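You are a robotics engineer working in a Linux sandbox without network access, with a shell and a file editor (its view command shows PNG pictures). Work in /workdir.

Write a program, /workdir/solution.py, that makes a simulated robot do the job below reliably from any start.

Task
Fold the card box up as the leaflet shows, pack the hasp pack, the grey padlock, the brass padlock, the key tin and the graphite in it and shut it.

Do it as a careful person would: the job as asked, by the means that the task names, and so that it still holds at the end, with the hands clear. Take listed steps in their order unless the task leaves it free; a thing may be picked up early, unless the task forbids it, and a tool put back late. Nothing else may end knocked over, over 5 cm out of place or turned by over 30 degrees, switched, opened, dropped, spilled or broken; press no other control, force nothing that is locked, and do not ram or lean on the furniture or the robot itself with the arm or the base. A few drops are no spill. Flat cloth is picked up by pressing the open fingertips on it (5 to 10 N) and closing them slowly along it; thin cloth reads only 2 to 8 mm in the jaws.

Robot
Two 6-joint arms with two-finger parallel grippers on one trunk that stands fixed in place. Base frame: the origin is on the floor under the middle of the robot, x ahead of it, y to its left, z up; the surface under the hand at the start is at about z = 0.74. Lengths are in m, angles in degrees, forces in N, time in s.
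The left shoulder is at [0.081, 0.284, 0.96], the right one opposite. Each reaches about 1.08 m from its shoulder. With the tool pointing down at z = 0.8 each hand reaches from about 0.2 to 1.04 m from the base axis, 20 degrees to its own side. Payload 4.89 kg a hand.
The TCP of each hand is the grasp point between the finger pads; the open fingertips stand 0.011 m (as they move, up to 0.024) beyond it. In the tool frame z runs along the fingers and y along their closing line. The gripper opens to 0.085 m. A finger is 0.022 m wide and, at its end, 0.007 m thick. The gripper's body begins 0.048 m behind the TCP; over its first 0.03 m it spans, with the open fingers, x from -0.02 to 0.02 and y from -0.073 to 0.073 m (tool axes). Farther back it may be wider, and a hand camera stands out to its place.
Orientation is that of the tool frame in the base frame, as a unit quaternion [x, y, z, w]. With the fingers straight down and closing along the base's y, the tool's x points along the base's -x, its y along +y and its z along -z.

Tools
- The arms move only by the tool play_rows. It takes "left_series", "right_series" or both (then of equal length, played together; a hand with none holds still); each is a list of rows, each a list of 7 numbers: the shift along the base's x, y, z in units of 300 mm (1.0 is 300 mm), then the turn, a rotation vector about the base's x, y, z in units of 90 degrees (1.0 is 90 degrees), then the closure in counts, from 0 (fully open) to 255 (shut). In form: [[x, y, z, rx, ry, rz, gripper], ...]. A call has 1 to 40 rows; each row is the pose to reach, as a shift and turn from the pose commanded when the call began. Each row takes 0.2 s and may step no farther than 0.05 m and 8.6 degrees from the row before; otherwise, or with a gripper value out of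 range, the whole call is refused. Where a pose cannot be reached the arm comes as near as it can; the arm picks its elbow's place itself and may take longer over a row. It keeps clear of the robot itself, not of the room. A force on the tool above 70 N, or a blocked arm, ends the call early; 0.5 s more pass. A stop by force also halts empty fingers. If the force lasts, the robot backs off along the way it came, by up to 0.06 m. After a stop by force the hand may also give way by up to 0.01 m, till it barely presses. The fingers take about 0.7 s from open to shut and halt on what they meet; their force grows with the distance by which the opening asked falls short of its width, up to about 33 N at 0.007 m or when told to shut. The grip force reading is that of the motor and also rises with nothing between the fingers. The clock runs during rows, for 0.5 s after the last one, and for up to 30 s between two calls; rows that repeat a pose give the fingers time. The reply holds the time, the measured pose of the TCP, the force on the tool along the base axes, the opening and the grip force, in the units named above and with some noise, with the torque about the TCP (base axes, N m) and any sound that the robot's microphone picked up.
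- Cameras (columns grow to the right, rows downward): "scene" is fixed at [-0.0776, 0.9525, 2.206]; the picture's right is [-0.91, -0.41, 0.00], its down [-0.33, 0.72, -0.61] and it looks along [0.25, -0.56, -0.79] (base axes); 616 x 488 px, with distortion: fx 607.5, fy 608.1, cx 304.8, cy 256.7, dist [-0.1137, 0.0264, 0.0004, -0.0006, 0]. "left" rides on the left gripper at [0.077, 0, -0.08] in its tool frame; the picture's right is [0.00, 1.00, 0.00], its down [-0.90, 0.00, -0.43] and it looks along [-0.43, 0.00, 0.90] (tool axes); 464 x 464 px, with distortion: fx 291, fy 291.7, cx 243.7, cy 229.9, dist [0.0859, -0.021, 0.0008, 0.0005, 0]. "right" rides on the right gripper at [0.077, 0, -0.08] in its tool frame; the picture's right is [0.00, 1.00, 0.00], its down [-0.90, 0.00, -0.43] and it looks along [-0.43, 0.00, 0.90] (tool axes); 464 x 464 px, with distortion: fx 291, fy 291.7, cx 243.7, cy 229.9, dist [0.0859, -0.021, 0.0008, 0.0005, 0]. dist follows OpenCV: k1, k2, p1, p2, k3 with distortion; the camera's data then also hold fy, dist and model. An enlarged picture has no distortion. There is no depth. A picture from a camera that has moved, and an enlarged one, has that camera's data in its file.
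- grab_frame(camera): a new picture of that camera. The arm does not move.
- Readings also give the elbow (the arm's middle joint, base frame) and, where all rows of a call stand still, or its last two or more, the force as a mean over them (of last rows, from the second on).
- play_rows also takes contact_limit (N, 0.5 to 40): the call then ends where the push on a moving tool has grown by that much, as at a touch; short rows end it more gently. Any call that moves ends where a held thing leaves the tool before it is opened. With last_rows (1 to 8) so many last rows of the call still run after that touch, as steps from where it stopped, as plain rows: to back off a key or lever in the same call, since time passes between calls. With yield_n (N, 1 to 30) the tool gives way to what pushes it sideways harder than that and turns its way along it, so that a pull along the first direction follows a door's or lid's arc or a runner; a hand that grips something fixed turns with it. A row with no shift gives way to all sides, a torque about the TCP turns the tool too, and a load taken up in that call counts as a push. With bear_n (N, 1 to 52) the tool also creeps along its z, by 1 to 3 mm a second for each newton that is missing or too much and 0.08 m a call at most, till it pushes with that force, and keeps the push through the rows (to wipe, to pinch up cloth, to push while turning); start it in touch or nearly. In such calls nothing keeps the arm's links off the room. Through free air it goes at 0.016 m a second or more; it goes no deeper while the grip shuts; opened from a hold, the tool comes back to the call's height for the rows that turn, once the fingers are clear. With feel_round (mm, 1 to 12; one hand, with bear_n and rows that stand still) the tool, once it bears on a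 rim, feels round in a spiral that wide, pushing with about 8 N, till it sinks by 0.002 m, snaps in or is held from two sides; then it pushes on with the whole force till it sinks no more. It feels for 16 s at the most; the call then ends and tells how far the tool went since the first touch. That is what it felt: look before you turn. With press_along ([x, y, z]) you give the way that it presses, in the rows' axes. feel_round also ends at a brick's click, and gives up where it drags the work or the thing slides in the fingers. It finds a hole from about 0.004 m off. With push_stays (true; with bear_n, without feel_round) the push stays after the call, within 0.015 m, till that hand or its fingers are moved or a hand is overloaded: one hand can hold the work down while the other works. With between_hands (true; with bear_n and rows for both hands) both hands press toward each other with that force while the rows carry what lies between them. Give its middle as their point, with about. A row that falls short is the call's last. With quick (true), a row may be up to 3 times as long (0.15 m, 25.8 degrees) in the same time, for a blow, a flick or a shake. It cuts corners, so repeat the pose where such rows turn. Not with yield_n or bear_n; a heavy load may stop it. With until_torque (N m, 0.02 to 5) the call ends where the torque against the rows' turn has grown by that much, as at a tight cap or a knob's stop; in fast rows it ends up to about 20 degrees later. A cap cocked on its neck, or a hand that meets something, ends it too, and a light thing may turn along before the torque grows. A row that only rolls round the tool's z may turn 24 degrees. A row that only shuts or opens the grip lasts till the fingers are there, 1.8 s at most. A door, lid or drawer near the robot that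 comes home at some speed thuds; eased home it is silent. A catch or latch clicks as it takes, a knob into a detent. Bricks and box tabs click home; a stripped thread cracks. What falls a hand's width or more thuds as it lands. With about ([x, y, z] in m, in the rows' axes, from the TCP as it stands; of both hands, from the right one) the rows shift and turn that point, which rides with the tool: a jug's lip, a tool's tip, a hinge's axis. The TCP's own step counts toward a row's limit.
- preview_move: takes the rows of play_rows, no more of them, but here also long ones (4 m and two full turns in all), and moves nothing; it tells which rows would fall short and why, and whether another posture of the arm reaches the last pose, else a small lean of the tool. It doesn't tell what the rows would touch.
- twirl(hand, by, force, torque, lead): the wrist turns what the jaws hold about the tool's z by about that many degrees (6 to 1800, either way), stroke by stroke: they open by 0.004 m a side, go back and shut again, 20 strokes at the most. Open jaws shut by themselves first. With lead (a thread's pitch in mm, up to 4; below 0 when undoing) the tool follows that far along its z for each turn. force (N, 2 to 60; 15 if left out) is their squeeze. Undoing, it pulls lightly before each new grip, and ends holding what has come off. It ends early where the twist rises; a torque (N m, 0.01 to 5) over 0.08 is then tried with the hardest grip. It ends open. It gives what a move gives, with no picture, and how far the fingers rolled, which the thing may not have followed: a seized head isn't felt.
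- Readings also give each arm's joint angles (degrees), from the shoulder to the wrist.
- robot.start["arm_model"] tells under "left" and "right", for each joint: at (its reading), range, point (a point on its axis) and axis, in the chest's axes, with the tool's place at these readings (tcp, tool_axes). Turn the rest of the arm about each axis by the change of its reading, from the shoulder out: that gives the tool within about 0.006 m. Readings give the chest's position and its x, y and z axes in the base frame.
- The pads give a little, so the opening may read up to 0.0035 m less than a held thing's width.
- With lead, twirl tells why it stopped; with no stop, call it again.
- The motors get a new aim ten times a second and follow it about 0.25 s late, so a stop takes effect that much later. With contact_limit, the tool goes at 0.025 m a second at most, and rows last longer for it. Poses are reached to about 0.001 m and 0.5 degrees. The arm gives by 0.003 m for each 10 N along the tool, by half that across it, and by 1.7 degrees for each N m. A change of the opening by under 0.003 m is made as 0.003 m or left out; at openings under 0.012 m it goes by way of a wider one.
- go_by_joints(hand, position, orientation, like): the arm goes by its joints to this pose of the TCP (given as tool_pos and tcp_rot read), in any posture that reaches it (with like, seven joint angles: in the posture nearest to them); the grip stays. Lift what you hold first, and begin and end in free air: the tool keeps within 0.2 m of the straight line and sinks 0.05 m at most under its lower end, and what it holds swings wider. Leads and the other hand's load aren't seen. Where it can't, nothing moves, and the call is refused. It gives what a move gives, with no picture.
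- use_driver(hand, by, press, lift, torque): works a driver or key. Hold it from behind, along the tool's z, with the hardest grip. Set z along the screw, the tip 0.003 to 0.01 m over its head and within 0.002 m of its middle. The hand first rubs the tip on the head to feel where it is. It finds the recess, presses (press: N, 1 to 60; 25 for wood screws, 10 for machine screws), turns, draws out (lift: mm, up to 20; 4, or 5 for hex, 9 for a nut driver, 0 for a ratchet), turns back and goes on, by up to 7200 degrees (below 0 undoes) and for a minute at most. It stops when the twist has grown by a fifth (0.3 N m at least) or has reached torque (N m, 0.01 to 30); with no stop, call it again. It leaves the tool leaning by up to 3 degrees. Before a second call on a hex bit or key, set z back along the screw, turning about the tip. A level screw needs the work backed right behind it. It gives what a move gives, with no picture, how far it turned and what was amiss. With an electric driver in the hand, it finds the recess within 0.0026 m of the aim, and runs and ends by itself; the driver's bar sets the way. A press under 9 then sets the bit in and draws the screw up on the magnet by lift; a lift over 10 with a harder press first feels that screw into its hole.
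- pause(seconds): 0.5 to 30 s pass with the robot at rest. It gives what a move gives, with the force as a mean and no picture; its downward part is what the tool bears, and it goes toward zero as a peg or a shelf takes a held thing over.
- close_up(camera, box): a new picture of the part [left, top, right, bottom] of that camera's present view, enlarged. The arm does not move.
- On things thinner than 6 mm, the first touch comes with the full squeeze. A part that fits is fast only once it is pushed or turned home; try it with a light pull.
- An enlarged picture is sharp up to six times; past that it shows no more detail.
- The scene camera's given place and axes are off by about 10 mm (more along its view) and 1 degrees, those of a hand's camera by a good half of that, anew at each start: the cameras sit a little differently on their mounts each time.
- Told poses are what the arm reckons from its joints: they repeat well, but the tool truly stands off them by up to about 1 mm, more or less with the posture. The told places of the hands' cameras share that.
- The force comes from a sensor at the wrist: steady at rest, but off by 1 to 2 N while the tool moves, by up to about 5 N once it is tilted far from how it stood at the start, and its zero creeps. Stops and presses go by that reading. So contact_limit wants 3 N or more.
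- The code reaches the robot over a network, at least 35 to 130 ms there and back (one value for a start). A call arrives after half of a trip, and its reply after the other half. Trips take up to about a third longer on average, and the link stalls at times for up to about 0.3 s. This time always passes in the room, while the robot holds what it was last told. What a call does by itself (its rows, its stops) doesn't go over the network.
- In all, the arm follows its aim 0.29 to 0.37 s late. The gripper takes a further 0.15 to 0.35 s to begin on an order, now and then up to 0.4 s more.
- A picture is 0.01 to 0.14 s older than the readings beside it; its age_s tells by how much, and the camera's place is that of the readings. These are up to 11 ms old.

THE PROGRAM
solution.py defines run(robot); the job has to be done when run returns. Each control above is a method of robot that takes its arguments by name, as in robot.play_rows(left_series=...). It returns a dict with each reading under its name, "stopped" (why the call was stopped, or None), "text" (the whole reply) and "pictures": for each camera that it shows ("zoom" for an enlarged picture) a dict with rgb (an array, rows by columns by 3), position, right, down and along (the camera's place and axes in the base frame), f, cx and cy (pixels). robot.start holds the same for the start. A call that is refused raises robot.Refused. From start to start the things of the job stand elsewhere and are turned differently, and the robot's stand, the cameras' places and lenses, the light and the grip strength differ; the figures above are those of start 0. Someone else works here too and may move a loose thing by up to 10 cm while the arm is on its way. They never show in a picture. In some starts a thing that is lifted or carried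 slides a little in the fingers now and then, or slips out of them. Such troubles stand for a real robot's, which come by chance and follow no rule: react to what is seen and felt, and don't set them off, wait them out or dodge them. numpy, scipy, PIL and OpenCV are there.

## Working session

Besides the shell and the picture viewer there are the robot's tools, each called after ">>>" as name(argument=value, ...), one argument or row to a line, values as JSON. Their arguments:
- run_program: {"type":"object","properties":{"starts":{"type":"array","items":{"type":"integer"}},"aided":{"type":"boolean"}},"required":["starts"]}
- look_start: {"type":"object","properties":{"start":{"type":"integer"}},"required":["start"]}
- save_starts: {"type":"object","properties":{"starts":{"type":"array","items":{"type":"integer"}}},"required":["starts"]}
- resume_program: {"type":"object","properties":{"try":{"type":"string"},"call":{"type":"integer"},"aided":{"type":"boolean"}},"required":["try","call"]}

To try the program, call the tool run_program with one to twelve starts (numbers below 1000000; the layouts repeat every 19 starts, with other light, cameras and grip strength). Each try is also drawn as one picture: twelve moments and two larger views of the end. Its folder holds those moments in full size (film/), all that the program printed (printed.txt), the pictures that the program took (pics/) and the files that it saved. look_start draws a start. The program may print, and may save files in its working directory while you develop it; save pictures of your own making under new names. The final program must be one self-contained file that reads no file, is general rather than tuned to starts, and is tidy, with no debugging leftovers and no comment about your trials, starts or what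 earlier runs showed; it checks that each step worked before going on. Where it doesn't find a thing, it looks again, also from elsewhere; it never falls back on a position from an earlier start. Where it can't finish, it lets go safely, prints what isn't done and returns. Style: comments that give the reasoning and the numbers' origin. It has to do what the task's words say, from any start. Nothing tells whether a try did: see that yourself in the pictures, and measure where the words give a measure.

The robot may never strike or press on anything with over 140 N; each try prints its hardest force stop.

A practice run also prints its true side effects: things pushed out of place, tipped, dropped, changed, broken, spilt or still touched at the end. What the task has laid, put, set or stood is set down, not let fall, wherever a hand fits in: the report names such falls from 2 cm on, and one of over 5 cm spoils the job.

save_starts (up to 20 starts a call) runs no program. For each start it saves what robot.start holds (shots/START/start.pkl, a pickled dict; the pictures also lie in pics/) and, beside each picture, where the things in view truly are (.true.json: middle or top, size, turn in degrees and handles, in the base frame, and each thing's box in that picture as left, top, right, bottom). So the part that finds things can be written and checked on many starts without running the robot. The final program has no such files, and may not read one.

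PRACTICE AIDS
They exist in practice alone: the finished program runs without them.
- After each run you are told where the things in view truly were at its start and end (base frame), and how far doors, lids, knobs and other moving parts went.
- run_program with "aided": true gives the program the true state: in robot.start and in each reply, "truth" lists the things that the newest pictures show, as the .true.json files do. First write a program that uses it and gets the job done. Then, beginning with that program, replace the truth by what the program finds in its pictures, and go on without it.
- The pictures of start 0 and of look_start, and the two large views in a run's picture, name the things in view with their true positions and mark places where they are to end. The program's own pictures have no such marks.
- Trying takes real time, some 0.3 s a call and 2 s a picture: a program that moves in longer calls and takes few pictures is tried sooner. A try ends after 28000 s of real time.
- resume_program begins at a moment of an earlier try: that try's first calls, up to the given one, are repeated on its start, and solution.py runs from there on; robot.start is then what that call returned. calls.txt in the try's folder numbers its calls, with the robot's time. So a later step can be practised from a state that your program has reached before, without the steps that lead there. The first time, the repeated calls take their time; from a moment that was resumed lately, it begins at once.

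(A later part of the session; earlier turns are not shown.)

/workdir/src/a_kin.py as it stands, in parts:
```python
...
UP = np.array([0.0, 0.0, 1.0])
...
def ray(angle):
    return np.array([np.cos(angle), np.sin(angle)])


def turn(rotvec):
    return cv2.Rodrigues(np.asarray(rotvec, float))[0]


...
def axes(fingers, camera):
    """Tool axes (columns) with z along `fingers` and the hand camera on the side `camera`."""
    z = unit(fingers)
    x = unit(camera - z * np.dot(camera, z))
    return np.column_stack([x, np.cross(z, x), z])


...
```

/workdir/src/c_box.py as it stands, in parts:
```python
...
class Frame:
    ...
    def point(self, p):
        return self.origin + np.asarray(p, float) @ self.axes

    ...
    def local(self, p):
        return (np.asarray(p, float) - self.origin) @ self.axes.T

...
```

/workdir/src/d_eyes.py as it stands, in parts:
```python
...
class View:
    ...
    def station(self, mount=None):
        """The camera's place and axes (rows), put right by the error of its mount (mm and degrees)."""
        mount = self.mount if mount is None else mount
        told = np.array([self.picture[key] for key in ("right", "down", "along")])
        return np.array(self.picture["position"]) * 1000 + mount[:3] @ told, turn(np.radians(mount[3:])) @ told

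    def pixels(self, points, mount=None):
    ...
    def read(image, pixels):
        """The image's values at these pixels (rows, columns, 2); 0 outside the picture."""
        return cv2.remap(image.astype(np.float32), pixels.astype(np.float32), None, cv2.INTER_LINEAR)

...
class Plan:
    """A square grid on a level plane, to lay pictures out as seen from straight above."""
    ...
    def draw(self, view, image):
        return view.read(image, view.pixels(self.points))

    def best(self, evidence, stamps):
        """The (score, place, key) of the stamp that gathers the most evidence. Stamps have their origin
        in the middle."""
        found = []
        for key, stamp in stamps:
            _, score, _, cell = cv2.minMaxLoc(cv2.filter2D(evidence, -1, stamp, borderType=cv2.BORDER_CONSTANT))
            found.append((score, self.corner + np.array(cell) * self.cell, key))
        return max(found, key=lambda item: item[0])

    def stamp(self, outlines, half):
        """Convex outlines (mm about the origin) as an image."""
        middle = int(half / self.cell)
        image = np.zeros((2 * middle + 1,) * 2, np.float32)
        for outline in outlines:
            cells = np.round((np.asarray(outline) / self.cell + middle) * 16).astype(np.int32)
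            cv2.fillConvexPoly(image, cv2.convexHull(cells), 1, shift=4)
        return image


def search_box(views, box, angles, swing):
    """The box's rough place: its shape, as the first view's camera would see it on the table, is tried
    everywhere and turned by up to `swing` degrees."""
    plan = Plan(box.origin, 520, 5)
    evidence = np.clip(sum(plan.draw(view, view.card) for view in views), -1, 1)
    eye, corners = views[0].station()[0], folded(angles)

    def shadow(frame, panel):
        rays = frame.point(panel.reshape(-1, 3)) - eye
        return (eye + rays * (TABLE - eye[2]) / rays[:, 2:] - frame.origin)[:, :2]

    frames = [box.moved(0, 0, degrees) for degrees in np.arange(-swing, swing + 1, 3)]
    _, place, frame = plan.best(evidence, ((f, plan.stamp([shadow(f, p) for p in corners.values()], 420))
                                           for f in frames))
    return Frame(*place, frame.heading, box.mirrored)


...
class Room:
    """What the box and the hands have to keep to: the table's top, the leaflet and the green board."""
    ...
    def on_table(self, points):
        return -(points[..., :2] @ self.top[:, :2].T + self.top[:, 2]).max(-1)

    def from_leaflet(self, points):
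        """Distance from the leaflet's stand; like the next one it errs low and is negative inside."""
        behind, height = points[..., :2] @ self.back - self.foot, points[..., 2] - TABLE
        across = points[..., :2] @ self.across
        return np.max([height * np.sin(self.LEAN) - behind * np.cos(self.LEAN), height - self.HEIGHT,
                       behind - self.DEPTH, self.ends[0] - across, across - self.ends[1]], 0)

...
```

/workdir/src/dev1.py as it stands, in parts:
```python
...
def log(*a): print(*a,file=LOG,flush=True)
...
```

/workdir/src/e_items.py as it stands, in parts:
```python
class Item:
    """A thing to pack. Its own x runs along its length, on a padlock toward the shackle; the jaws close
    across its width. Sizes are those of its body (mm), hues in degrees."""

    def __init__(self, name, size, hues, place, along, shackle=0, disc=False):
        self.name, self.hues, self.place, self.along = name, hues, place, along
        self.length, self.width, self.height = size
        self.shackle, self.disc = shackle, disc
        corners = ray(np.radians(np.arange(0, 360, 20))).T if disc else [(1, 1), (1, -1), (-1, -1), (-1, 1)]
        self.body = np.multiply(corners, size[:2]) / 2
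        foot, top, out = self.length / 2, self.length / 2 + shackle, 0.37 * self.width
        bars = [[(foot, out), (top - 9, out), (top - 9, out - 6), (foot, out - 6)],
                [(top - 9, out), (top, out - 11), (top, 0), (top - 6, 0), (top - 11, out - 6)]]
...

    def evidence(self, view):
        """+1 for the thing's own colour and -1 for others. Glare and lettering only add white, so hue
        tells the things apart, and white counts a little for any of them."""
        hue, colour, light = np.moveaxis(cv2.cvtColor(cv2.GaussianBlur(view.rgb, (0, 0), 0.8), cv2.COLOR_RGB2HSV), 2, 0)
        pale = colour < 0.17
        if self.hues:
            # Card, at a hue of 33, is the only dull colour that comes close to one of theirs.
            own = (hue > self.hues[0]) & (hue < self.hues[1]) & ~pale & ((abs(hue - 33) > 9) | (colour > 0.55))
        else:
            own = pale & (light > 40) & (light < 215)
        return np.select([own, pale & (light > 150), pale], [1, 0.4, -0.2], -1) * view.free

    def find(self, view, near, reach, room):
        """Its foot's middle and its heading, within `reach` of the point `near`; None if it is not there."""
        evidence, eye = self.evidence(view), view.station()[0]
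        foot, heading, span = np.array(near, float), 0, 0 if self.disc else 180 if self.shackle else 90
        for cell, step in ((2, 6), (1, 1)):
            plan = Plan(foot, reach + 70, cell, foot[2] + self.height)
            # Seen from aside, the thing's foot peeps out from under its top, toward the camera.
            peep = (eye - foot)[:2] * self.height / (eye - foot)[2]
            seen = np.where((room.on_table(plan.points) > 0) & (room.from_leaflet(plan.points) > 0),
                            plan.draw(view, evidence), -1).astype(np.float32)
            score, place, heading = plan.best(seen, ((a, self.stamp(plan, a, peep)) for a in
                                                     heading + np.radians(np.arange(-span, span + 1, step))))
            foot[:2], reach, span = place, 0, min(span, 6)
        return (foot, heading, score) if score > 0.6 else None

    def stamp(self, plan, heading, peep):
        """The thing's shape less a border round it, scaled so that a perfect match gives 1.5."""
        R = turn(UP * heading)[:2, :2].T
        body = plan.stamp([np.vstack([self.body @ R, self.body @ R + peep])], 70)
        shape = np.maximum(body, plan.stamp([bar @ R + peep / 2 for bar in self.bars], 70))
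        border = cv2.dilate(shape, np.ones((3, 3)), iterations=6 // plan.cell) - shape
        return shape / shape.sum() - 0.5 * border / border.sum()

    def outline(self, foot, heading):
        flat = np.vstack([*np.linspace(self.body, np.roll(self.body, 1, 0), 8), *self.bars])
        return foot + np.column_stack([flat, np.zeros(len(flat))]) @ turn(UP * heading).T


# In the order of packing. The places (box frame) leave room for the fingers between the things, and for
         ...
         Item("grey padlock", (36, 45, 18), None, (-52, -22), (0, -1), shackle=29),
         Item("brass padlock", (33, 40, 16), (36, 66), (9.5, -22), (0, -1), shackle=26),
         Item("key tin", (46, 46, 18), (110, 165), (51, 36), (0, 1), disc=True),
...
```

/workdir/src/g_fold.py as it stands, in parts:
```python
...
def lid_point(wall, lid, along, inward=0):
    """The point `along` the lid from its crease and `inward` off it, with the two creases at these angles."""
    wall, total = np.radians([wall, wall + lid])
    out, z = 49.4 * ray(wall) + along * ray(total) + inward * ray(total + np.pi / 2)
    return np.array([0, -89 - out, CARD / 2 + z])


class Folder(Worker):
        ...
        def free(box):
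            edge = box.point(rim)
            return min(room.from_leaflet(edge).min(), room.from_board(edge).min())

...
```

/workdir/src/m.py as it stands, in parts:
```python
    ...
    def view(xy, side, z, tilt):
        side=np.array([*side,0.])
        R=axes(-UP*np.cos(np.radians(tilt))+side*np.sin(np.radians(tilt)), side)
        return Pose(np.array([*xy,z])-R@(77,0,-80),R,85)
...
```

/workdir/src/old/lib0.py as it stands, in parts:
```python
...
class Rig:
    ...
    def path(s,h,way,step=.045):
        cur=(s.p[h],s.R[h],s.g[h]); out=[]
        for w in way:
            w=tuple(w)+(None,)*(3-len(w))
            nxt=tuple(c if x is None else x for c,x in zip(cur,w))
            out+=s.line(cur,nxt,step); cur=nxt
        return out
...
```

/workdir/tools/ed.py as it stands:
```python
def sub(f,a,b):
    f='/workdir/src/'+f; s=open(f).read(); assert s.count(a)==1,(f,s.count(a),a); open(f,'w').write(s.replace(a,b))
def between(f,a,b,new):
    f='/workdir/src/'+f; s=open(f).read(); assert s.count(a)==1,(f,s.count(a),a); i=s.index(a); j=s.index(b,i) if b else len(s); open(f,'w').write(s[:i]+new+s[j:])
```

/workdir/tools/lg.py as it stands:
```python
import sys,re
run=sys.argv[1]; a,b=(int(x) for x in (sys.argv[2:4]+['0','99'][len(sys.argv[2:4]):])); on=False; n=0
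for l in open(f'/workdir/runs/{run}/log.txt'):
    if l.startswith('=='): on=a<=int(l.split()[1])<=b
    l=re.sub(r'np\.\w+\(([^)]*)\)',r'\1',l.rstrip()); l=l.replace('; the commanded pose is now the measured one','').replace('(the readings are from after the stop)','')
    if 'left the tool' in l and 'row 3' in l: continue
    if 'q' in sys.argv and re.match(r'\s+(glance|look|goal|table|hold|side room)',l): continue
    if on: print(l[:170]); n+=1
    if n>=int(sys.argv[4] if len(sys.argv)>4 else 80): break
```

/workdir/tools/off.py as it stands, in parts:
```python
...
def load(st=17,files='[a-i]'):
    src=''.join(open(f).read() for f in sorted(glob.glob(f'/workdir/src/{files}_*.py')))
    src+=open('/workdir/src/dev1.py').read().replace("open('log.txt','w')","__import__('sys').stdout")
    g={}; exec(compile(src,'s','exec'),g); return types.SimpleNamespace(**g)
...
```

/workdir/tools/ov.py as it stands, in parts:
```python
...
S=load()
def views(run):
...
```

```bash
cd /workdir; ls runs | tail -12; ls tools; cat tools/off.py | head -40; python3 tools/ov.py 044_start9 329 342 348 raw; cp v/o.png v/o1.png; python3 tools/lg.py 044_start9 9 14 60
```

```text
042_start17
042_start18
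043_start0
043_start14
043_start17
043_start6
044_start0
044_start14
044_start17
044_start9
045_start14
046_start14
build.py
cam.py
ed.py
grip.py
last.py
lay.py
lg.py
mock.py
off.py
ov.py
import pickle,glob,json,numpy as np,types,sys
def load(st=17,files='[a-i]'):
    src=''.join(open(f).read() for f in sorted(glob.glob(f'/workdir/src/{files}_*.py')))
    src+=open('/workdir/src/dev1.py').read().replace("open('log.txt','w')","__import__('sys').stdout")
    g={}; exec(compile(src,'s','exec'),g); return types.SimpleNamespace(**g)
def start(st):
    s=pickle.load(open(f'/workdir/shots/{st}/start.pkl','rb')); d={}
    for f in sorted(glob.glob(f'/workdir/shots/{st}/pics/*.true.json')):
        j=json.load(open(f))
        for t in (j if isinstance(j,list) else j.get('things',j.get('truth'))): d[t['name']]=t
    return s,d
def survey(st):
    f=glob.glob(f'/workdir/runs/04[012]_start{st}/data.pkl')[0]
    D=pickle.load(open(f,'rb')); d={}
    for x in D[::-1]:
        for t in x[3] or []: d[t['name']]=t
    return D,{**start(st)[1],**d}
def world(S,st):
    D,d=survey(st); M={h:S.Camera() for h in S.HANDS}
    V=[S.View(p,M[h]) for tag,h,p,_ in D if tag in('over','cal')]
    B=S.search_box(V[1::-1],S.Frame(500,-150,0),{},180); B=S.Frame(*B.origin[:2],B.heading)
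    B=S.fit_box(V,B,{},calibrate=True)[0]
    for h in M: M[h].gains[:]=np.mean([v.cast(B) for v in V[2:] if v.mount is M[h].mount],0)
    V=[S.View(p,M[h]) for tag,h,p,_ in D if tag in('over','cal')]
    return B,S.Room(V+[S.View(start(st)[0]['pictures'][h],M[h]) for h in M]),M,D,d
def cached(S,st):
    b,r=pickle.load(open('/workdir/v/worlds.pkl','rb'))[st]
    B=S.Frame.__new__(S.Frame); B.__dict__.update(b); R=S.Room.__new__(S.Room); R.__dict__.update(r)
    M={h:S.Camera() for h in S.HANDS}
    for h,c in pickle.load(open('/workdir/v/cams.pkl','rb'))[st].items(): M[h].__dict__.update(c)
    return B,R,M
== 9 pack the hasp pack #294 567s real 642
   #297 spot hasp pack (array([ 35. , 369.5,  11. ]), 1.27) err -0.0 3.6 1 tilt 0
   #297 spot hasp pack (array([ 35. , 369.5,  11. ]), 1.27) err -0.0 3.6 1 tilt 0
   #297 spot grey padlock (array([-92.9, 345.2,  11. ]), 1.0) err -0.2 -1.5 0 tilt 0
   #297 spot brass padlock (array([-51.1, 423.3,  11. ]), 0.92) err 3.6 -1.0 0 tilt 0
   #297 spot key tin (array([ 17.4, 261.5,  11. ]), 0.94) err 2.2 3.6 0 tilt 0
   #297 spot graphite (array([ 92.2, 330.7,  11. ]), 1.12) err 1.8 2.2 -2 tilt 0
   #299 spot hasp pack (array([ 36. , 375.5,  11. ]), 1.22) err -5.8 1.7 1 tilt 0
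   grip hasp pack 38.1 9.7
   glance -10830.0 [ -2775. -16187. -32735.]
   set down -0.2 [-1.3  0.8  3. ]
   #312 spot hasp pack (array([-37.,  33.,   3.]), 1.26) err -5.2 2.8 0 tilt 0
== 10 pack the grey padlock #312 600s real 670
   #314 spot grey padlock (array([-92.9, 345.2,  11. ]), 0.85) err -0.2 -1.5 0 tilt 0
   grip grey padlock 45.1 17.3
   glance -7086.0 [ -1006.  -8838. -19504.]
   STOP stopped in row 13 (left hand): the force on the tool changed by as much as was asked; the commanded pose now lies on the row's line, as far along as the tool got
   set down 0.8 [-0.6 -0.1 -1.1] stopped in row 13 (left hand): the force on the tool changed by as much as was a
   #327 spot grey padlock (array([-52.1, -22.3,   3. ]), 0.73) err 0.6 -1.1 0 tilt 0
== 11 pack the brass padlock #327 625s real 693
   #329 spot brass padlock (array([-53.1, 422.3,  11. ]), 0.62) err 2.3 -2.8 0 tilt 0
   grip brass padlock 39.9 17.7
   glance -2530.0 [  -861.  -5019. -18384.]
   STOP stopped in row 13 (left hand): the force on the tool changed by as much as was asked; the commanded pose now lies on the row's line, as far along as the tool got
   set down 0.9 [-0.1  0.3  0.2] stopped in row 13 (left hand): the force on the tool changed by as much as was a
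   #342 spot brass padlock None
   #344 spot brass padlock None
   #346 spot brass padlock None
   #348 spot brass padlock None
   #350 spot brass padlock None
   #352 spot brass padlock None
   #354 spot brass padlock None
   #357 spot brass padlock None
   #359 spot brass padlock None
   #361 spot brass padlock None
FAILED back (most recent call last):
  File "solution.py", line 1585, in run
    step()
    ~~~~^^
  File "solution.py", line 1489, in <lambda>
    *[(f"pack the {item.name}", lambda item=item: self.pack(item)) for item in ITEMS],
                                                  ~~~~~~~~~^^^^^^
  File "solution.py", line 1416, in pack
    self.repeat(act, done, 6)
    ~~~~~~~~~~~^^^^^^^^^^^^^^
  File "solution.py", line 900, in repeat
    if done():
       ~~~~^^
  File "solution.py", line 1405, in done
    self.seek(item, near)
    ~~~~~~~~~^^^^^^^^^^^^
  File "solution.py", line 1290, in seek
    raise Trouble(f"the {item.name} was not found")
<run_path>.Trouble: the brass padlock was not found
```

View /workdir/v/o1.png

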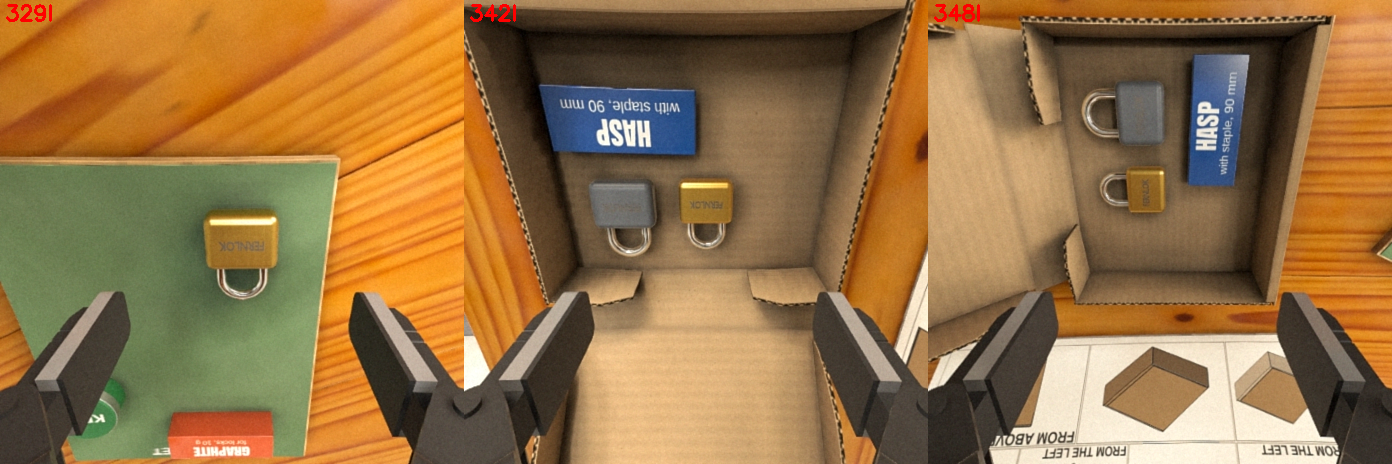

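```bash
cd /workdir; cat > /tmp/t1.py <<'E'
import sys; sys.path.insert(0,'/workdir/tools')
from ov import *
ims=[]
for run,calls in (('044_start9',(329,342,348)),('044_start0',(313,327)),('044_start17',(324,))):
    k,get=views(run)
    for n in calls:
        if n not in k: print(run,n,'none',[c for c in k if abs(c-n)<8]); continue
        v,B,bent,t=get(n)
        c=np.array(t['brass padlock']['centre'])*1000; u=v.pixels(c[None])[0].astype(int)
        hsv=cv2.cvtColor(cv2.GaussianBlur(v.rgb,(0,0),0.8),cv2.COLOR_RGB2HSV)
        pad=lambda a:np.pad(a,((70,70),(70,70),(0,0)))[u[1]:u[1]+140,u[0]:u[0]+140]
        h=pad(hsv); rgb=pad(v.rgb)[:,:,::-1].clip(0,255).astype(np.uint8)
        hue=cv2.applyColorMap(np.clip((h[...,0]-20)*255/40,0,255).astype(np.uint8),cv2.COLORMAP_JET)
        sat=cv2.applyColorMap(np.clip(h[...,1]*255,0,255).astype(np.uint8),cv2.COLORMAP_JET)
        ims.append(cv2.resize(np.vstack([rgb,hue,sat]),None,fx=1.7,fy=1.7))
        print(run,n,v.camera.gains)
cv2.imwrite('/workdir/v/o.png',np.hstack(ims))
E
python3 /tmp/t1.py
```

```text
044_start9 329 [1. 1. 1.]
044_start9 342 [1. 1. 1.]
044_start9 348 [1. 1. 1.]
044_start0 313 [1. 1. 1.]
044_start0 327 [1. 1. 1.]
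044_start17 324 [1.  1.  0.9]
```

View /workdir/v/o.png

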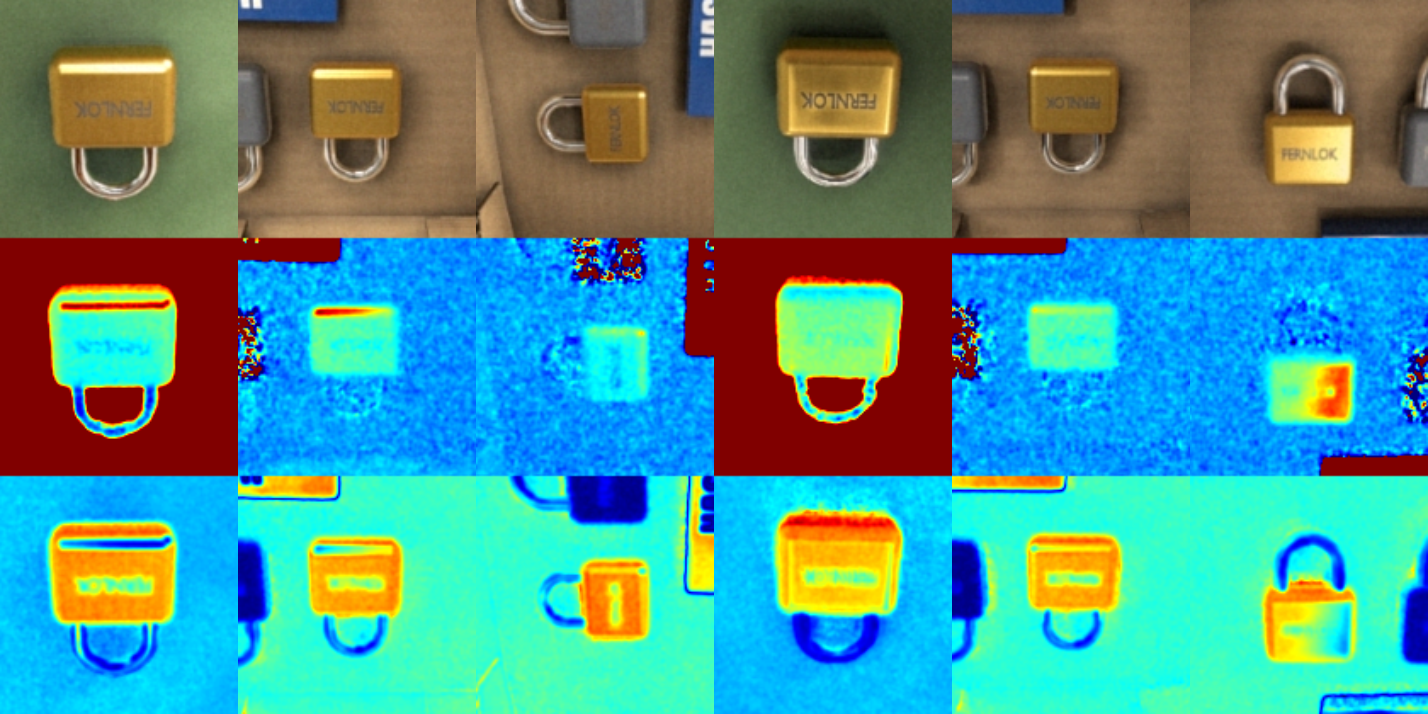

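```bash
cd /workdir; cat > /tmp/e.py <<'E'
import sys; sys.path.insert(0,'/workdir/tools')
from ed import *
between('d_eyes.py','    def best(self, evidence, stamps):','    def stamp(self, outlines','''    def best(self, layers, stamps):
        """The (score, place, key) of the stamp that gathers the most evidence. A stamp has an image for
        each layer of evidence, with its origin in the middle."""
        found = []
        for key, stamp in stamps:
            _, score, _, cell = cv2.minMaxLoc(sum(cv2.filter2D(layer, -1, image, borderType=cv2.BORDER_CONSTANT)
                                                  for layer, image in zip(layers, stamp)))
            found.append((score, self.corner + np.array(cell) * self.cell, key))
        return max(found, key=lambda item: item[0])

''')
sub('d_eyes.py','''plan.best(evidence, ((f, plan.stamp([shadow(f, p) for p in corners.values()], 420))
                                           for f in frames))''','''plan.best([evidence], ((f, [plan.stamp([shadow(f, p) for p in corners.values()], 420)])
                                             for f in frames))''')
between('e_items.py','    def evidence(self, view):','    def outline(self','''    def evidence(self, view):
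        """Two images that are +1 where the body's colour shows, or a shackle's, and -1 for other colours.
        Glare and lettering only add white, so hue tells the things apart, and white counts a little for any."""
        hue, colour, light = np.moveaxis(cv2.cvtColor(cv2.GaussianBlur(view.rgb, (0, 0), 0.8), cv2.COLOR_RGB2HSV), 2, 0)
        pale = colour < 0.17
        if self.hues:
            # Card and wood have hues up to about 35, like shaded brass, but card is duller and wood is richer.
            own = (hue > self.hues[0]) & (hue < self.hues[1]) & ~pale & ((abs(hue - 32) > 8) | (abs(colour - 0.65) < 0.13))
        else:
            own = pale & (light > 40) & (light < 215)
        own = cv2.morphologyEx(cv2.medianBlur(own.astype(np.uint8), 3), cv2.MORPH_CLOSE, np.ones((9, 9))) > 0
        # Chrome mirrors the room and the card, only duller.
        chrome = (pale | (colour < 0.34) & (hue < 60)) & (light > 40)
        return [np.select([own, pale & (light > 150), pale], [1, 0.4, -0.2], -1) * view.free,
                np.where(chrome, 1, -1) * view.free]

    def find(self, view, near, reach, room):
        """Its foot's middle and its heading, within `reach` of the point `near`; None if it is not there."""
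        evidence, eye = self.evidence(view), view.station()[0]
        foot, heading, span = np.array(near, float), 0, 0 if self.disc else 180 if self.shackle else 90
        for cell, step in ((2, 6), (1, 1)):
            plan = Plan(foot, reach + 70, cell, foot[2] + self.height)
            # Seen from aside, the thing's foot peeps out from under its top, toward the camera.
            peep = (eye - foot)[:2] * self.height / (eye - foot)[2]
            possible = (room.on_table(plan.points) > 0) & (room.from_leaflet(plan.points) > 0)
            layers = [np.where(possible, plan.draw(view, image), -1).astype(np.float32) for image in evidence]
            score, place, heading = plan.best(layers, ((a, self.stamp(plan, a, peep)) for a in
                                                       heading + np.radians(np.arange(-span, span + 1, step))))
            foot[:2], reach, span = place, 0, min(span, 6)
        return (foot, heading, score) if score > self.SURE else None

    def stamp(self, plan, heading, peep):
        """The thing's shape less a border round it, scaled so that a perfect match gives 1.5.
        Half of a padlock's score comes from its shackle."""
        def part(outlines, weight):
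            shape = plan.stamp(outlines, 70)
            border = cv2.dilate(shape, np.ones((3, 3)), iterations=6 // plan.cell) - shape
            return weight * (shape / shape.sum() - 0.5 * border / border.sum())

        R = turn(UP * heading)[:2, :2].T
        body = [np.vstack([self.body @ R, self.body @ R + peep])]
        if self.shackle:
            return [part(body, 0.7), part([bar @ R + peep / 2 for bar in self.bars], 0.3)]
        return [part(body, 1)]

''')
sub('e_items.py','''Sizes are those of its body (mm), hues in degrees."""
''','''Sizes are those of its body (mm), hues in degrees."""
    SURE = 0.0
''')
sub('e_items.py','(36, 66), (9.5','(33, 66), (9.5')
E
python3 /tmp/e.py
cat > tools/items.py <<'E'
"""items.py RUN... : item finder on all left pictures of these runs, against truth"""
import sys; sys.path.insert(0,'/workdir/tools')
from ov import *
names=[a for a in sys.argv[1:] if not a[0].isdigit()]
for run in [a for a in sys.argv[1:] if a[0].isdigit()]:
    k,get=views(run)
    st=pickle.load(open(f'/workdir/runs/{run}/state1.pkl','rb')); R=S.Room.__new__(S.Room); R.__dict__.update(st['room'])
    p9=pickle.load(open(f'/workdir/runs/{run}/state9.pkl','rb'))['call'] if glob.glob(f'/workdir/runs/{run}/state9.pkl') else 1e9
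    calls=[n for n in k if k[n][0]=='left' and k[n][3] and (n>p9 or n%5==0)]
    for it in S.ITEMS:
        if names and it.name.split()[0] not in names: continue
        hit=[];false=[]
        for n in calls:
            v,B,bent,t=get(n,k[n][5] if len(k[n])>5 else 85)
            eye,ax=v.station(); near=eye+ax[2]*(740-eye[2])/min(ax[2][2],-.5)
            if eye[2]>740+300: continue
            tr=t.get(it.name); c=None
            if tr:
                a=np.radians(tr['yaw']+(90 if it.shackle else 0)); c=np.array(tr['centre'])*1000; c[:2]-=S.ray(a)*it.shackle/2
                u=v.pixels(c[None])[0]; vis=30<u[0]<430 and 30<u[1]<430 and v.free[int(u[1])+15,int(u[0])]
                near[2]=c[2]-it.height/2
            f=it.find(v,near,200,R)
            if c is not None and f and np.linalg.norm(f[0][:2]-c[:2])<15:
                e=f[0][:2]-c[:2]; per=360 if it.shackle else 180
                hit.append('%d:%.2f(%.0f,%.0f,%.0f)'%(n,f[2],e@S.ray(a),e@S.ray(a+np.pi/2),0 if it.disc else (np.degrees(f[1]-a)+per/2)%per-per/2))
            else:
                if c is not None and vis: hit.append(f'{n}:MISS')
                if f: false.append((round(f[2],2),n))
        print(run,it.name,' '.join(hit),'\n      false',sorted(false)[::-1][:4])
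E
time OMP_NUM_THREADS=1 python3 tools/items.py 044_start9 044_start17 044_start0 brass grey
```

```text
044_start9 grey padlock 297:0.94(1,-3,3) 299:0.37(-5,0,4) 314:0.89(-0,-2,0) 320:0.66(-1,-3,0) 327:0.85(1,-0,-1) 335:0.40(12,-9,0) 342:0.78(1,-2,0) 344:0.93(0,0,1) 348:0.88(-0,1,0) 350:0.81(1,-3,2) 354:0.85(-0,-1,0) 357:0.83(-6,-1,2) 361:0.85(-6,0,0) 
      false [(0.54, 305), (0.35, 312), (0.3, 359), (0.18, 265)]
044_start9 brass padlock 297:0.99(3,-1,0) 299:0.48(1,5,-3) 314:0.67(7,-3,1) 329:0.95(3,-2,0) 335:0.59(1,-3,0) 342:0.93(2,-2,0) 344:0.99(2,0,1) 348:0.88(1,2,-2) 350:0.97(2,-2,-1) 354:0.98(2,-1,0) 357:1.02(-3,-0,-1) 361:0.99(-2,0,-2) 
      false [(0.72, 359), (0.48, 346), (0.4, 312), (0.33, 327)]
044_start17 grey padlock 278:0.97(-2,-1,1) 295:0.88(-4,1,0) 301:0.65(-6,0,1) 308:0.85(-4,-0,1) 317:0.56(-8,0,0) 324:0.80(-5,-0,0) 326:0.93(-2,-1,1) 330:0.90(-2,-0,0) 332:0.85(-4,1,-1) 336:0.85(-3,2,-4) 339:0.84(-5,-1,0) 347:0.34(-2,-8,11) 354:0.77(-2,-1,1) 363:0.46(7,-9,1) 370:0.75(-3,1,0) 372:0.86(-3,-1,6) 376:MISS 379:MISS 381:MISS 383:MISS 385:MISS 388:MISS 390:MISS 392:MISS 394:MISS 405:MISS 409:MISS 412:MISS 414:MISS 416:MISS 418:MISS 421:MISS 423:MISS 425:MISS 436:MISS 442:MISS 446:MISS 449:MISS 451:MISS 453:MISS 455:MISS 458:MISS 460:MISS 462:MISS 464:MISS 475:MISS 481:MISS 489:MISS 492:MISS 494:MISS 496:MISS 498:MISS 501:MISS 503:MISS 505:MISS 507:MISS 
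      false [(1.01, 462), (1.01, 390), (1.0, 503), (1.0, 464)]
044_start17 brass padlock 278:1.14(-0,1,0) 280:0.81(-1,-2,5) 295:0.64(3,-2,1) 310:0.99(-1,-1,0) 317:0.49(-3,-2,4) 324:0.97(-3,1,0) 326:0.99(-1,-0,-1) 330:0.86(-1,1,-4) 332:0.99(-2,1,0) 336:0.97(-1,1,-1) 339:1.03(-3,0,0) 347:0.84(-2,1,-2) 354:0.97(-0,0,-1) 363:0.64(0,-0,1) 370:0.84(-2,3,-5) 372:0.55(0,-2,8) 376:MISS 379:MISS 381:MISS 383:MISS 385:MISS 388:MISS 390:MISS 392:MISS 394:MISS 405:MISS 409:MISS 412:MISS 414:MISS 416:MISS 418:MISS 421:MISS 423:MISS 425:MISS 436:MISS 442:MISS 446:MISS 449:MISS 451:MISS 453:MISS 455:MISS 458:MISS 460:MISS 462:MISS 464:MISS 475:MISS 481:MISS 489:MISS 492:MISS 494:MISS 496:MISS 498:MISS 501:MISS 503:MISS 505:MISS 507:MISS 
      false [(0.43, 423), (0.43, 412), (0.43, 409), (0.42, 507)]
044_start0 grey padlock 281:0.91(-4,0,-1) 298:0.90(-6,-0,1) 304:0.50(-8,-5,7) 311:0.84(-5,-2,1) 320:0.29(10,-5,1) 327:0.77(-2,-2,2) 329:0.93(-2,1,-3) 333:0.91(-2,0,0) 335:0.84(-2,0,-2) 339:0.81(-2,-1,0) 342:0.82(-5,-3,4) 346:0.81(-4,-2,1) 
      false [(0.52, 289), (0.25, 296), (0.17, 337), (0.17, 331)]
044_start0 brass padlock 281:1.07(-2,-0,3) 283:0.78(-3,1,-4) 298:0.88(-2,2,-2) 311:0.71(4,-3,71) 313:1.01(-1,1,1) 320:0.58(-2,1,0) 327:0.92(-0,0,0) 329:0.97(0,0,0) 333:0.96(1,0,0) 335:0.95(-0,1,-2) 339:0.92(0,0,-2) 342:0.98(-2,-2,2) 346:1.03(-1,-1,0) 
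      false [(0.27, 304), (0.26, 296), (0.24, 289), (0.19, 15)]
real	1m23.910s
user	1m23.312s
sys	0m0.624s
```

```bash
cd /workdir; python3 tools/ov.py 044_start17 390 503 370 raw; cp v/o.png v/o1.png; python3 tools/ov.py 044_start9 359 305 346 raw; python3 -c "
import cv2,numpy as np
cv2.imwrite('v/o.png',np.vstack([cv2.imread('v/o1.png'),cv2.imread('v/o.png')]))"
```

```text
(no output)
```

View /workdir/v/o.png

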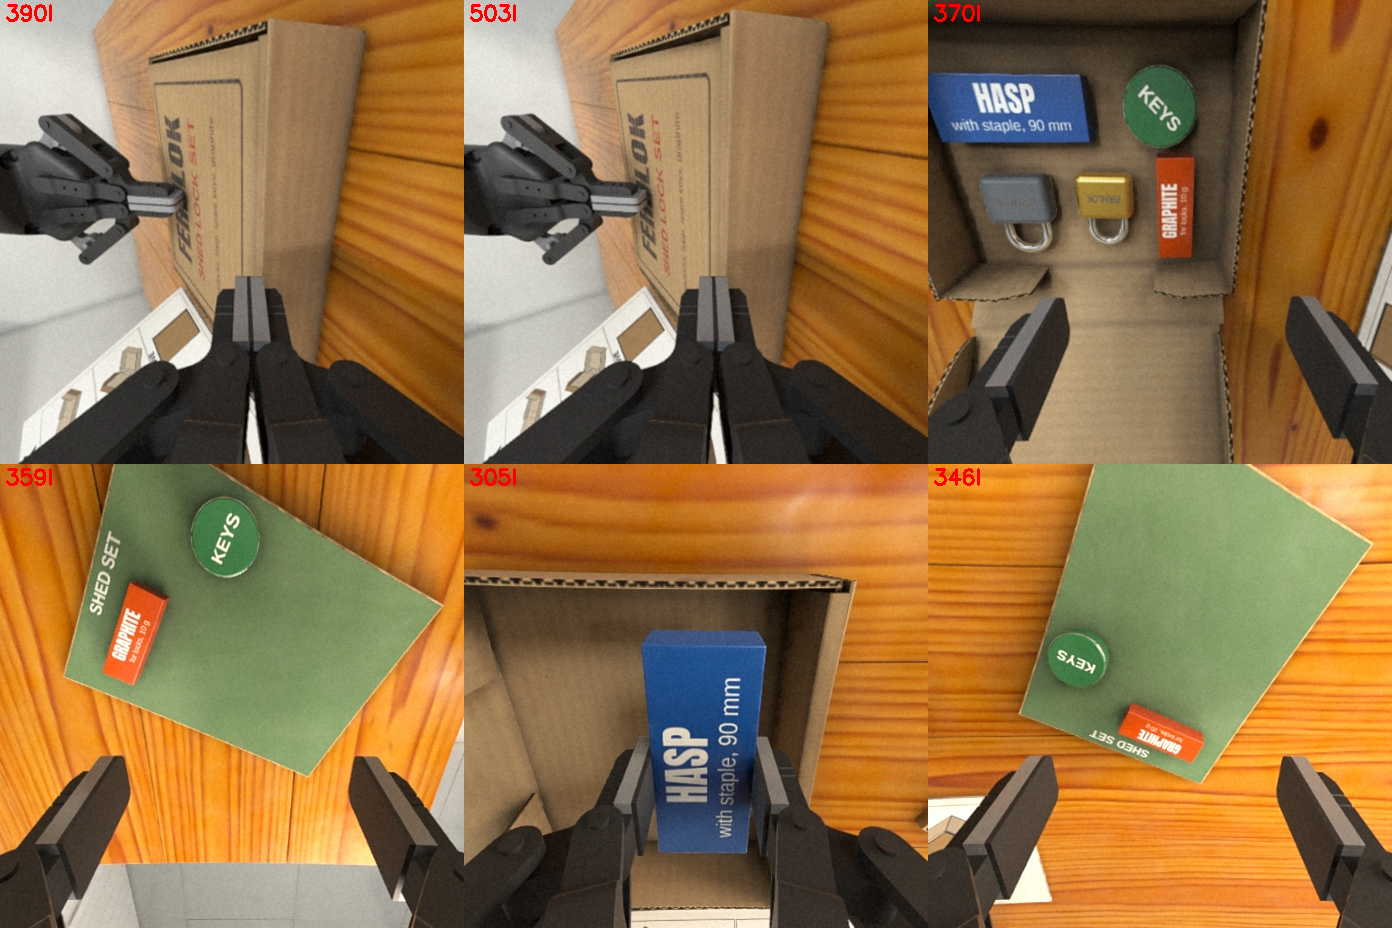

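```bash
cd /workdir; python3 tools/lg.py 044_start17 14 14 40; cat > /tmp/t2.py <<'E'
import sys; sys.path.insert(0,'/workdir/tools')
from ov import *
k,get=views('044_start17')
print([(n,k[n][0][0]) for n in k if 370<n<440])
for n in k:
    if 392<n<410:
        v,B,bent,t=get(n); print(n,k[n][0],B.local(v.station()[0]),B.axes@v.station()[1][2],t.get('card box lid',{}).get('now'),t.get('card box back wall',{}).get('now'))
E
python3 /tmp/t2.py
```

```text
== 14 shut the lid #370 700s real 792
   glance -7940.0 [ -3137. -20668. -32079.]
   [714s #376] T158 FL [-1.1 -1.8 -1.5] FR [ 1.  -0.9  3. ] lid=67 rbe=90 lbe=90
   [718s #379] tuck 104 FL [-2.2  2.1 -1.7] FR [-0.8 -3.6  5.6] tuck=99
   [720s #381] T163 FL [-1.4  2.4 -2. ] FR [ 0.7 -2.8  7.4] tuck=97 lid=73
   [721s #383] T166 FL [-1.7  2.2 -2.6] FR [-0.9 -3.6  8.1] lid=75
   [723s #385] T169 FL [-1.8  1.8 -2.3] FR [ 1.4 -3.8  7.3] lid=78
   [726s #388] T176 FL [-1.6 -1.1 -1.4] FR [ 0.6 -1.2  3.4] lid=85 tuck=94
   [727s #390] T181 FL [-1.6 -1.1 -1.1] FR [ 0.6 -1.   3.6] lid=91 tuck=90
   [729s #392] T184 FL [-1.4 -1.1 -1.6] FR [ 0.9 -1.4  7.4]
   [730s #394] T186 FL [-1.3 -1.2 -1.3] FR [-1.4 -1.  13.4] lid=93 tuck=88
   look [(210, 0.86)] {}
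   [745s #399] true at [0.2 0.3] -0.2
   look [(219, 0.77), (219, 0.77)] {'lid': 83}
   [749s #402] true at [ 0.2 -0.8] 0.3 bw=89
   glance -6348.0 [   307. -12152. -19292.]
   [760s #409] T158 FL [-1.6 -1.1 -0.8] FR [1.4 0.  1.1]
   [764s #412] tuck 104 FL [-1.7 -1.  -0.9] FR [1.3 0.3 0.7]
   [765s #414] T163 FL [-1.6 -1.1 -0.8] FR [0.7 0.5 1.3]
   [767s #416] T166 FL [-1.3 -1.2 -0.6] FR [ 1.  -0.1  1.7]
   [768s #418] T169 FL [-1.4 -0.9 -1.2] FR [ 0.3 -0.2  1.2]
   [771s #421] T176 FL [-1.4 -1.7 -1.1] FR [0.3 0.4 1.3]
   [773s #423] T181 FL [-1.5 -1.6 -0.7] FR [0.2 0.  1.4]
   [774s #425] T184 FL [-1.5 -1.7 -0.8] FR [-1.   0.6  8.5]
   look [(215, 0.88)] {}
   [789s #430] true at [0.2 0.2] -0.1 tuck=86
   look [(222, 0.76), (222, 0.76)] {'lid': 83}
   [793s #433] true at [ 0.2 -0.6] 0.3
   glance -6180.0 [   700. -11326. -18367.]
   look [(243, 0.88)] {}
   [805s #440] true at [-0.1  0.2] -0.1
   glance -6325.0 [   261. -11210. -18806.]
   [812s #446] T158 FL [-1.6 -1.  -1.1] FR [0.9 0.3 1.2]
   [816s #449] tuck 104 FL [-1.  -1.  -0.8] FR [1.1 0.3 1.3]
   [818s #451] T163 FL [-1.7 -1.6 -1. ] FR [ 0.7 -0.5  0.9]
   [820s #453] T166 FL [-1.1 -1.5 -0.7] FR [ 0.6 -0.3  1.3]
   [821s #455] T169 FL [-0.8 -1.4 -1. ] FR [0.8 0.1 0.5]
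   [824s #458] T176 FL [-1.4 -1.5 -1.2] FR [0.8 0.4 1.5]
   [825s #460] T181 FL [-1.8 -1.5 -1.2] FR [0.1 0.  1.3]
   [827s #462] T184 FL [-1.9 -1.5 -1.2] FR [-0.5 -0.1  6.6]
[(372, 'l'), (373, 'r'), (376, 'l'), (379, 'l'), (381, 'l'), (383, 'l'), (385, 'l'), (388, 'l'), (390, 'l'), (392, 'l'), (394, 'l'), (398, 'l'), (399, 'r'), (401, 'r'), (402, 'l'), (405, 'l'), (406, 'r'), (409, 'l'), (412, 'l'), (414, 'l'), (416, 'l'), (418, 'l'), (421, 'l'), (423, 'l'), (425, 'l'), (429, 'l'), (430, 'r'), (432, 'r'), (433, 'l'), (436, 'l'), (437, 'r'), (439, 'l')]
394 left [-79.5 197.4 123.9] [ 0.4 -0.8 -0.5] 92.6 89.7
398 left [ 17.6  27.3 398.4] [ 0.1  0.  -1. ] 93.7 None
399 right [  25.6 -246.2  389.5] [ 0.2 -0.  -1. ] 93.7 None
401 right [  -3.9 -258.1  186.6] [ 0.   0.8 -0.6] 93.7 88.6
402 left [ 16.   27.2 398.5] [ 0.1  0.  -1. ] 93.7 88.6
405 left [-78.7 228.  158.9] [ 0.4 -0.8 -0.5] 93.7 88.6
406 right [  3.5 -47.7 240.4] [ 0.   0.3 -1. ] 93.7 88.6
409 left [-78.6 228.1 158.8] [ 0.4 -0.8 -0.5] 93.7 88.6
```

```bash
cd /workdir; cat > /tmp/t3.py <<'E'
import sys; sys.path.insert(0,'/workdir/tools')
from ov import *
np.set_printoptions(precision=2)
k,get=views('044_start17')
def lid_picture(view,B,lid,wall=90):
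    rows=[S.lid_point(wall,lid,along,-1.5) for along in np.arange(60,160)]
    pts=np.array(rows)[:,None]+np.arange(-88,89)[None,:,None]*np.array([1,0,0])
    px=view.pixels(B.point(pts)); im=np.log(view.read(view.rgb[...,1],px)+8); free=cv2.erode((view.read(view.free,px)>.99).astype(np.uint8),np.ones((13,13)))
    return (cv2.GaussianBlur(im,(0,0),1)-cv2.GaussianBlur(im,(0,0),4))*free
ims=[]
for a,b in ((398,399),(398,406),(399,401),(398,401),(429,430)):
    va,B,bent,t=get(a,k[a][5] if len(k[a])>5 else 85); vb=get(b,0 if b==406 else 85)[0]
    sc=[]
    for lid in range(80,100):
        p,q=lid_picture(va,B,lid),lid_picture(vb,B,lid); sc.append((p*q).sum()/np.sqrt((p*p).sum()*(q*q).sum()+1e-9))
    best=80+np.argmax(sc); print(a,b,best,np.array(sc))
    ims.append(np.vstack([lid_picture(v,B,best) for v in (va,vb)]))
cv2.imwrite('/workdir/v/o.png',cv2.resize((128+400*np.hstack(ims)).clip(0,255).astype(np.uint8),None,fx=1.6,fy=1.6))
E
python3 /tmp/t3.py
```

```text
398 399 91 [0.01 0.04 0.06 0.11 0.18 0.22 0.24 0.27 0.33 0.42 0.52 0.58 0.58 0.51 0.4  0.32 0.28 0.26 0.23 0.18]
398 406 92 [-0.02  0.1   0.15  0.07 -0.08 -0.12 -0.07 -0.02  0.07  0.17  0.36  0.58  0.65  0.49  0.18  0.08  0.06  0.02 -0.02 -0.03]
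399 401 93 [ 0.    0.    0.   -0.01 -0.03 -0.03 -0.02 -0.    0.    0.03  0.15  0.35  0.62  0.63  0.58  0.47  0.4   0.37  0.33  0.28]
398 401 92 [-0.08 -0.    0.06  0.06 -0.11 -0.03  0.01 -0.13  0.07 -0.    0.23  0.18  0.88  0.43  0.23  0.09  0.04  0.04  0.1   0.09]
429 430 92 [0.02 0.05 0.08 0.11 0.15 0.2  0.25 0.29 0.35 0.43 0.53 0.6  0.6  0.53 0.42 0.33 0.27 0.24 0.22 0.18]
```

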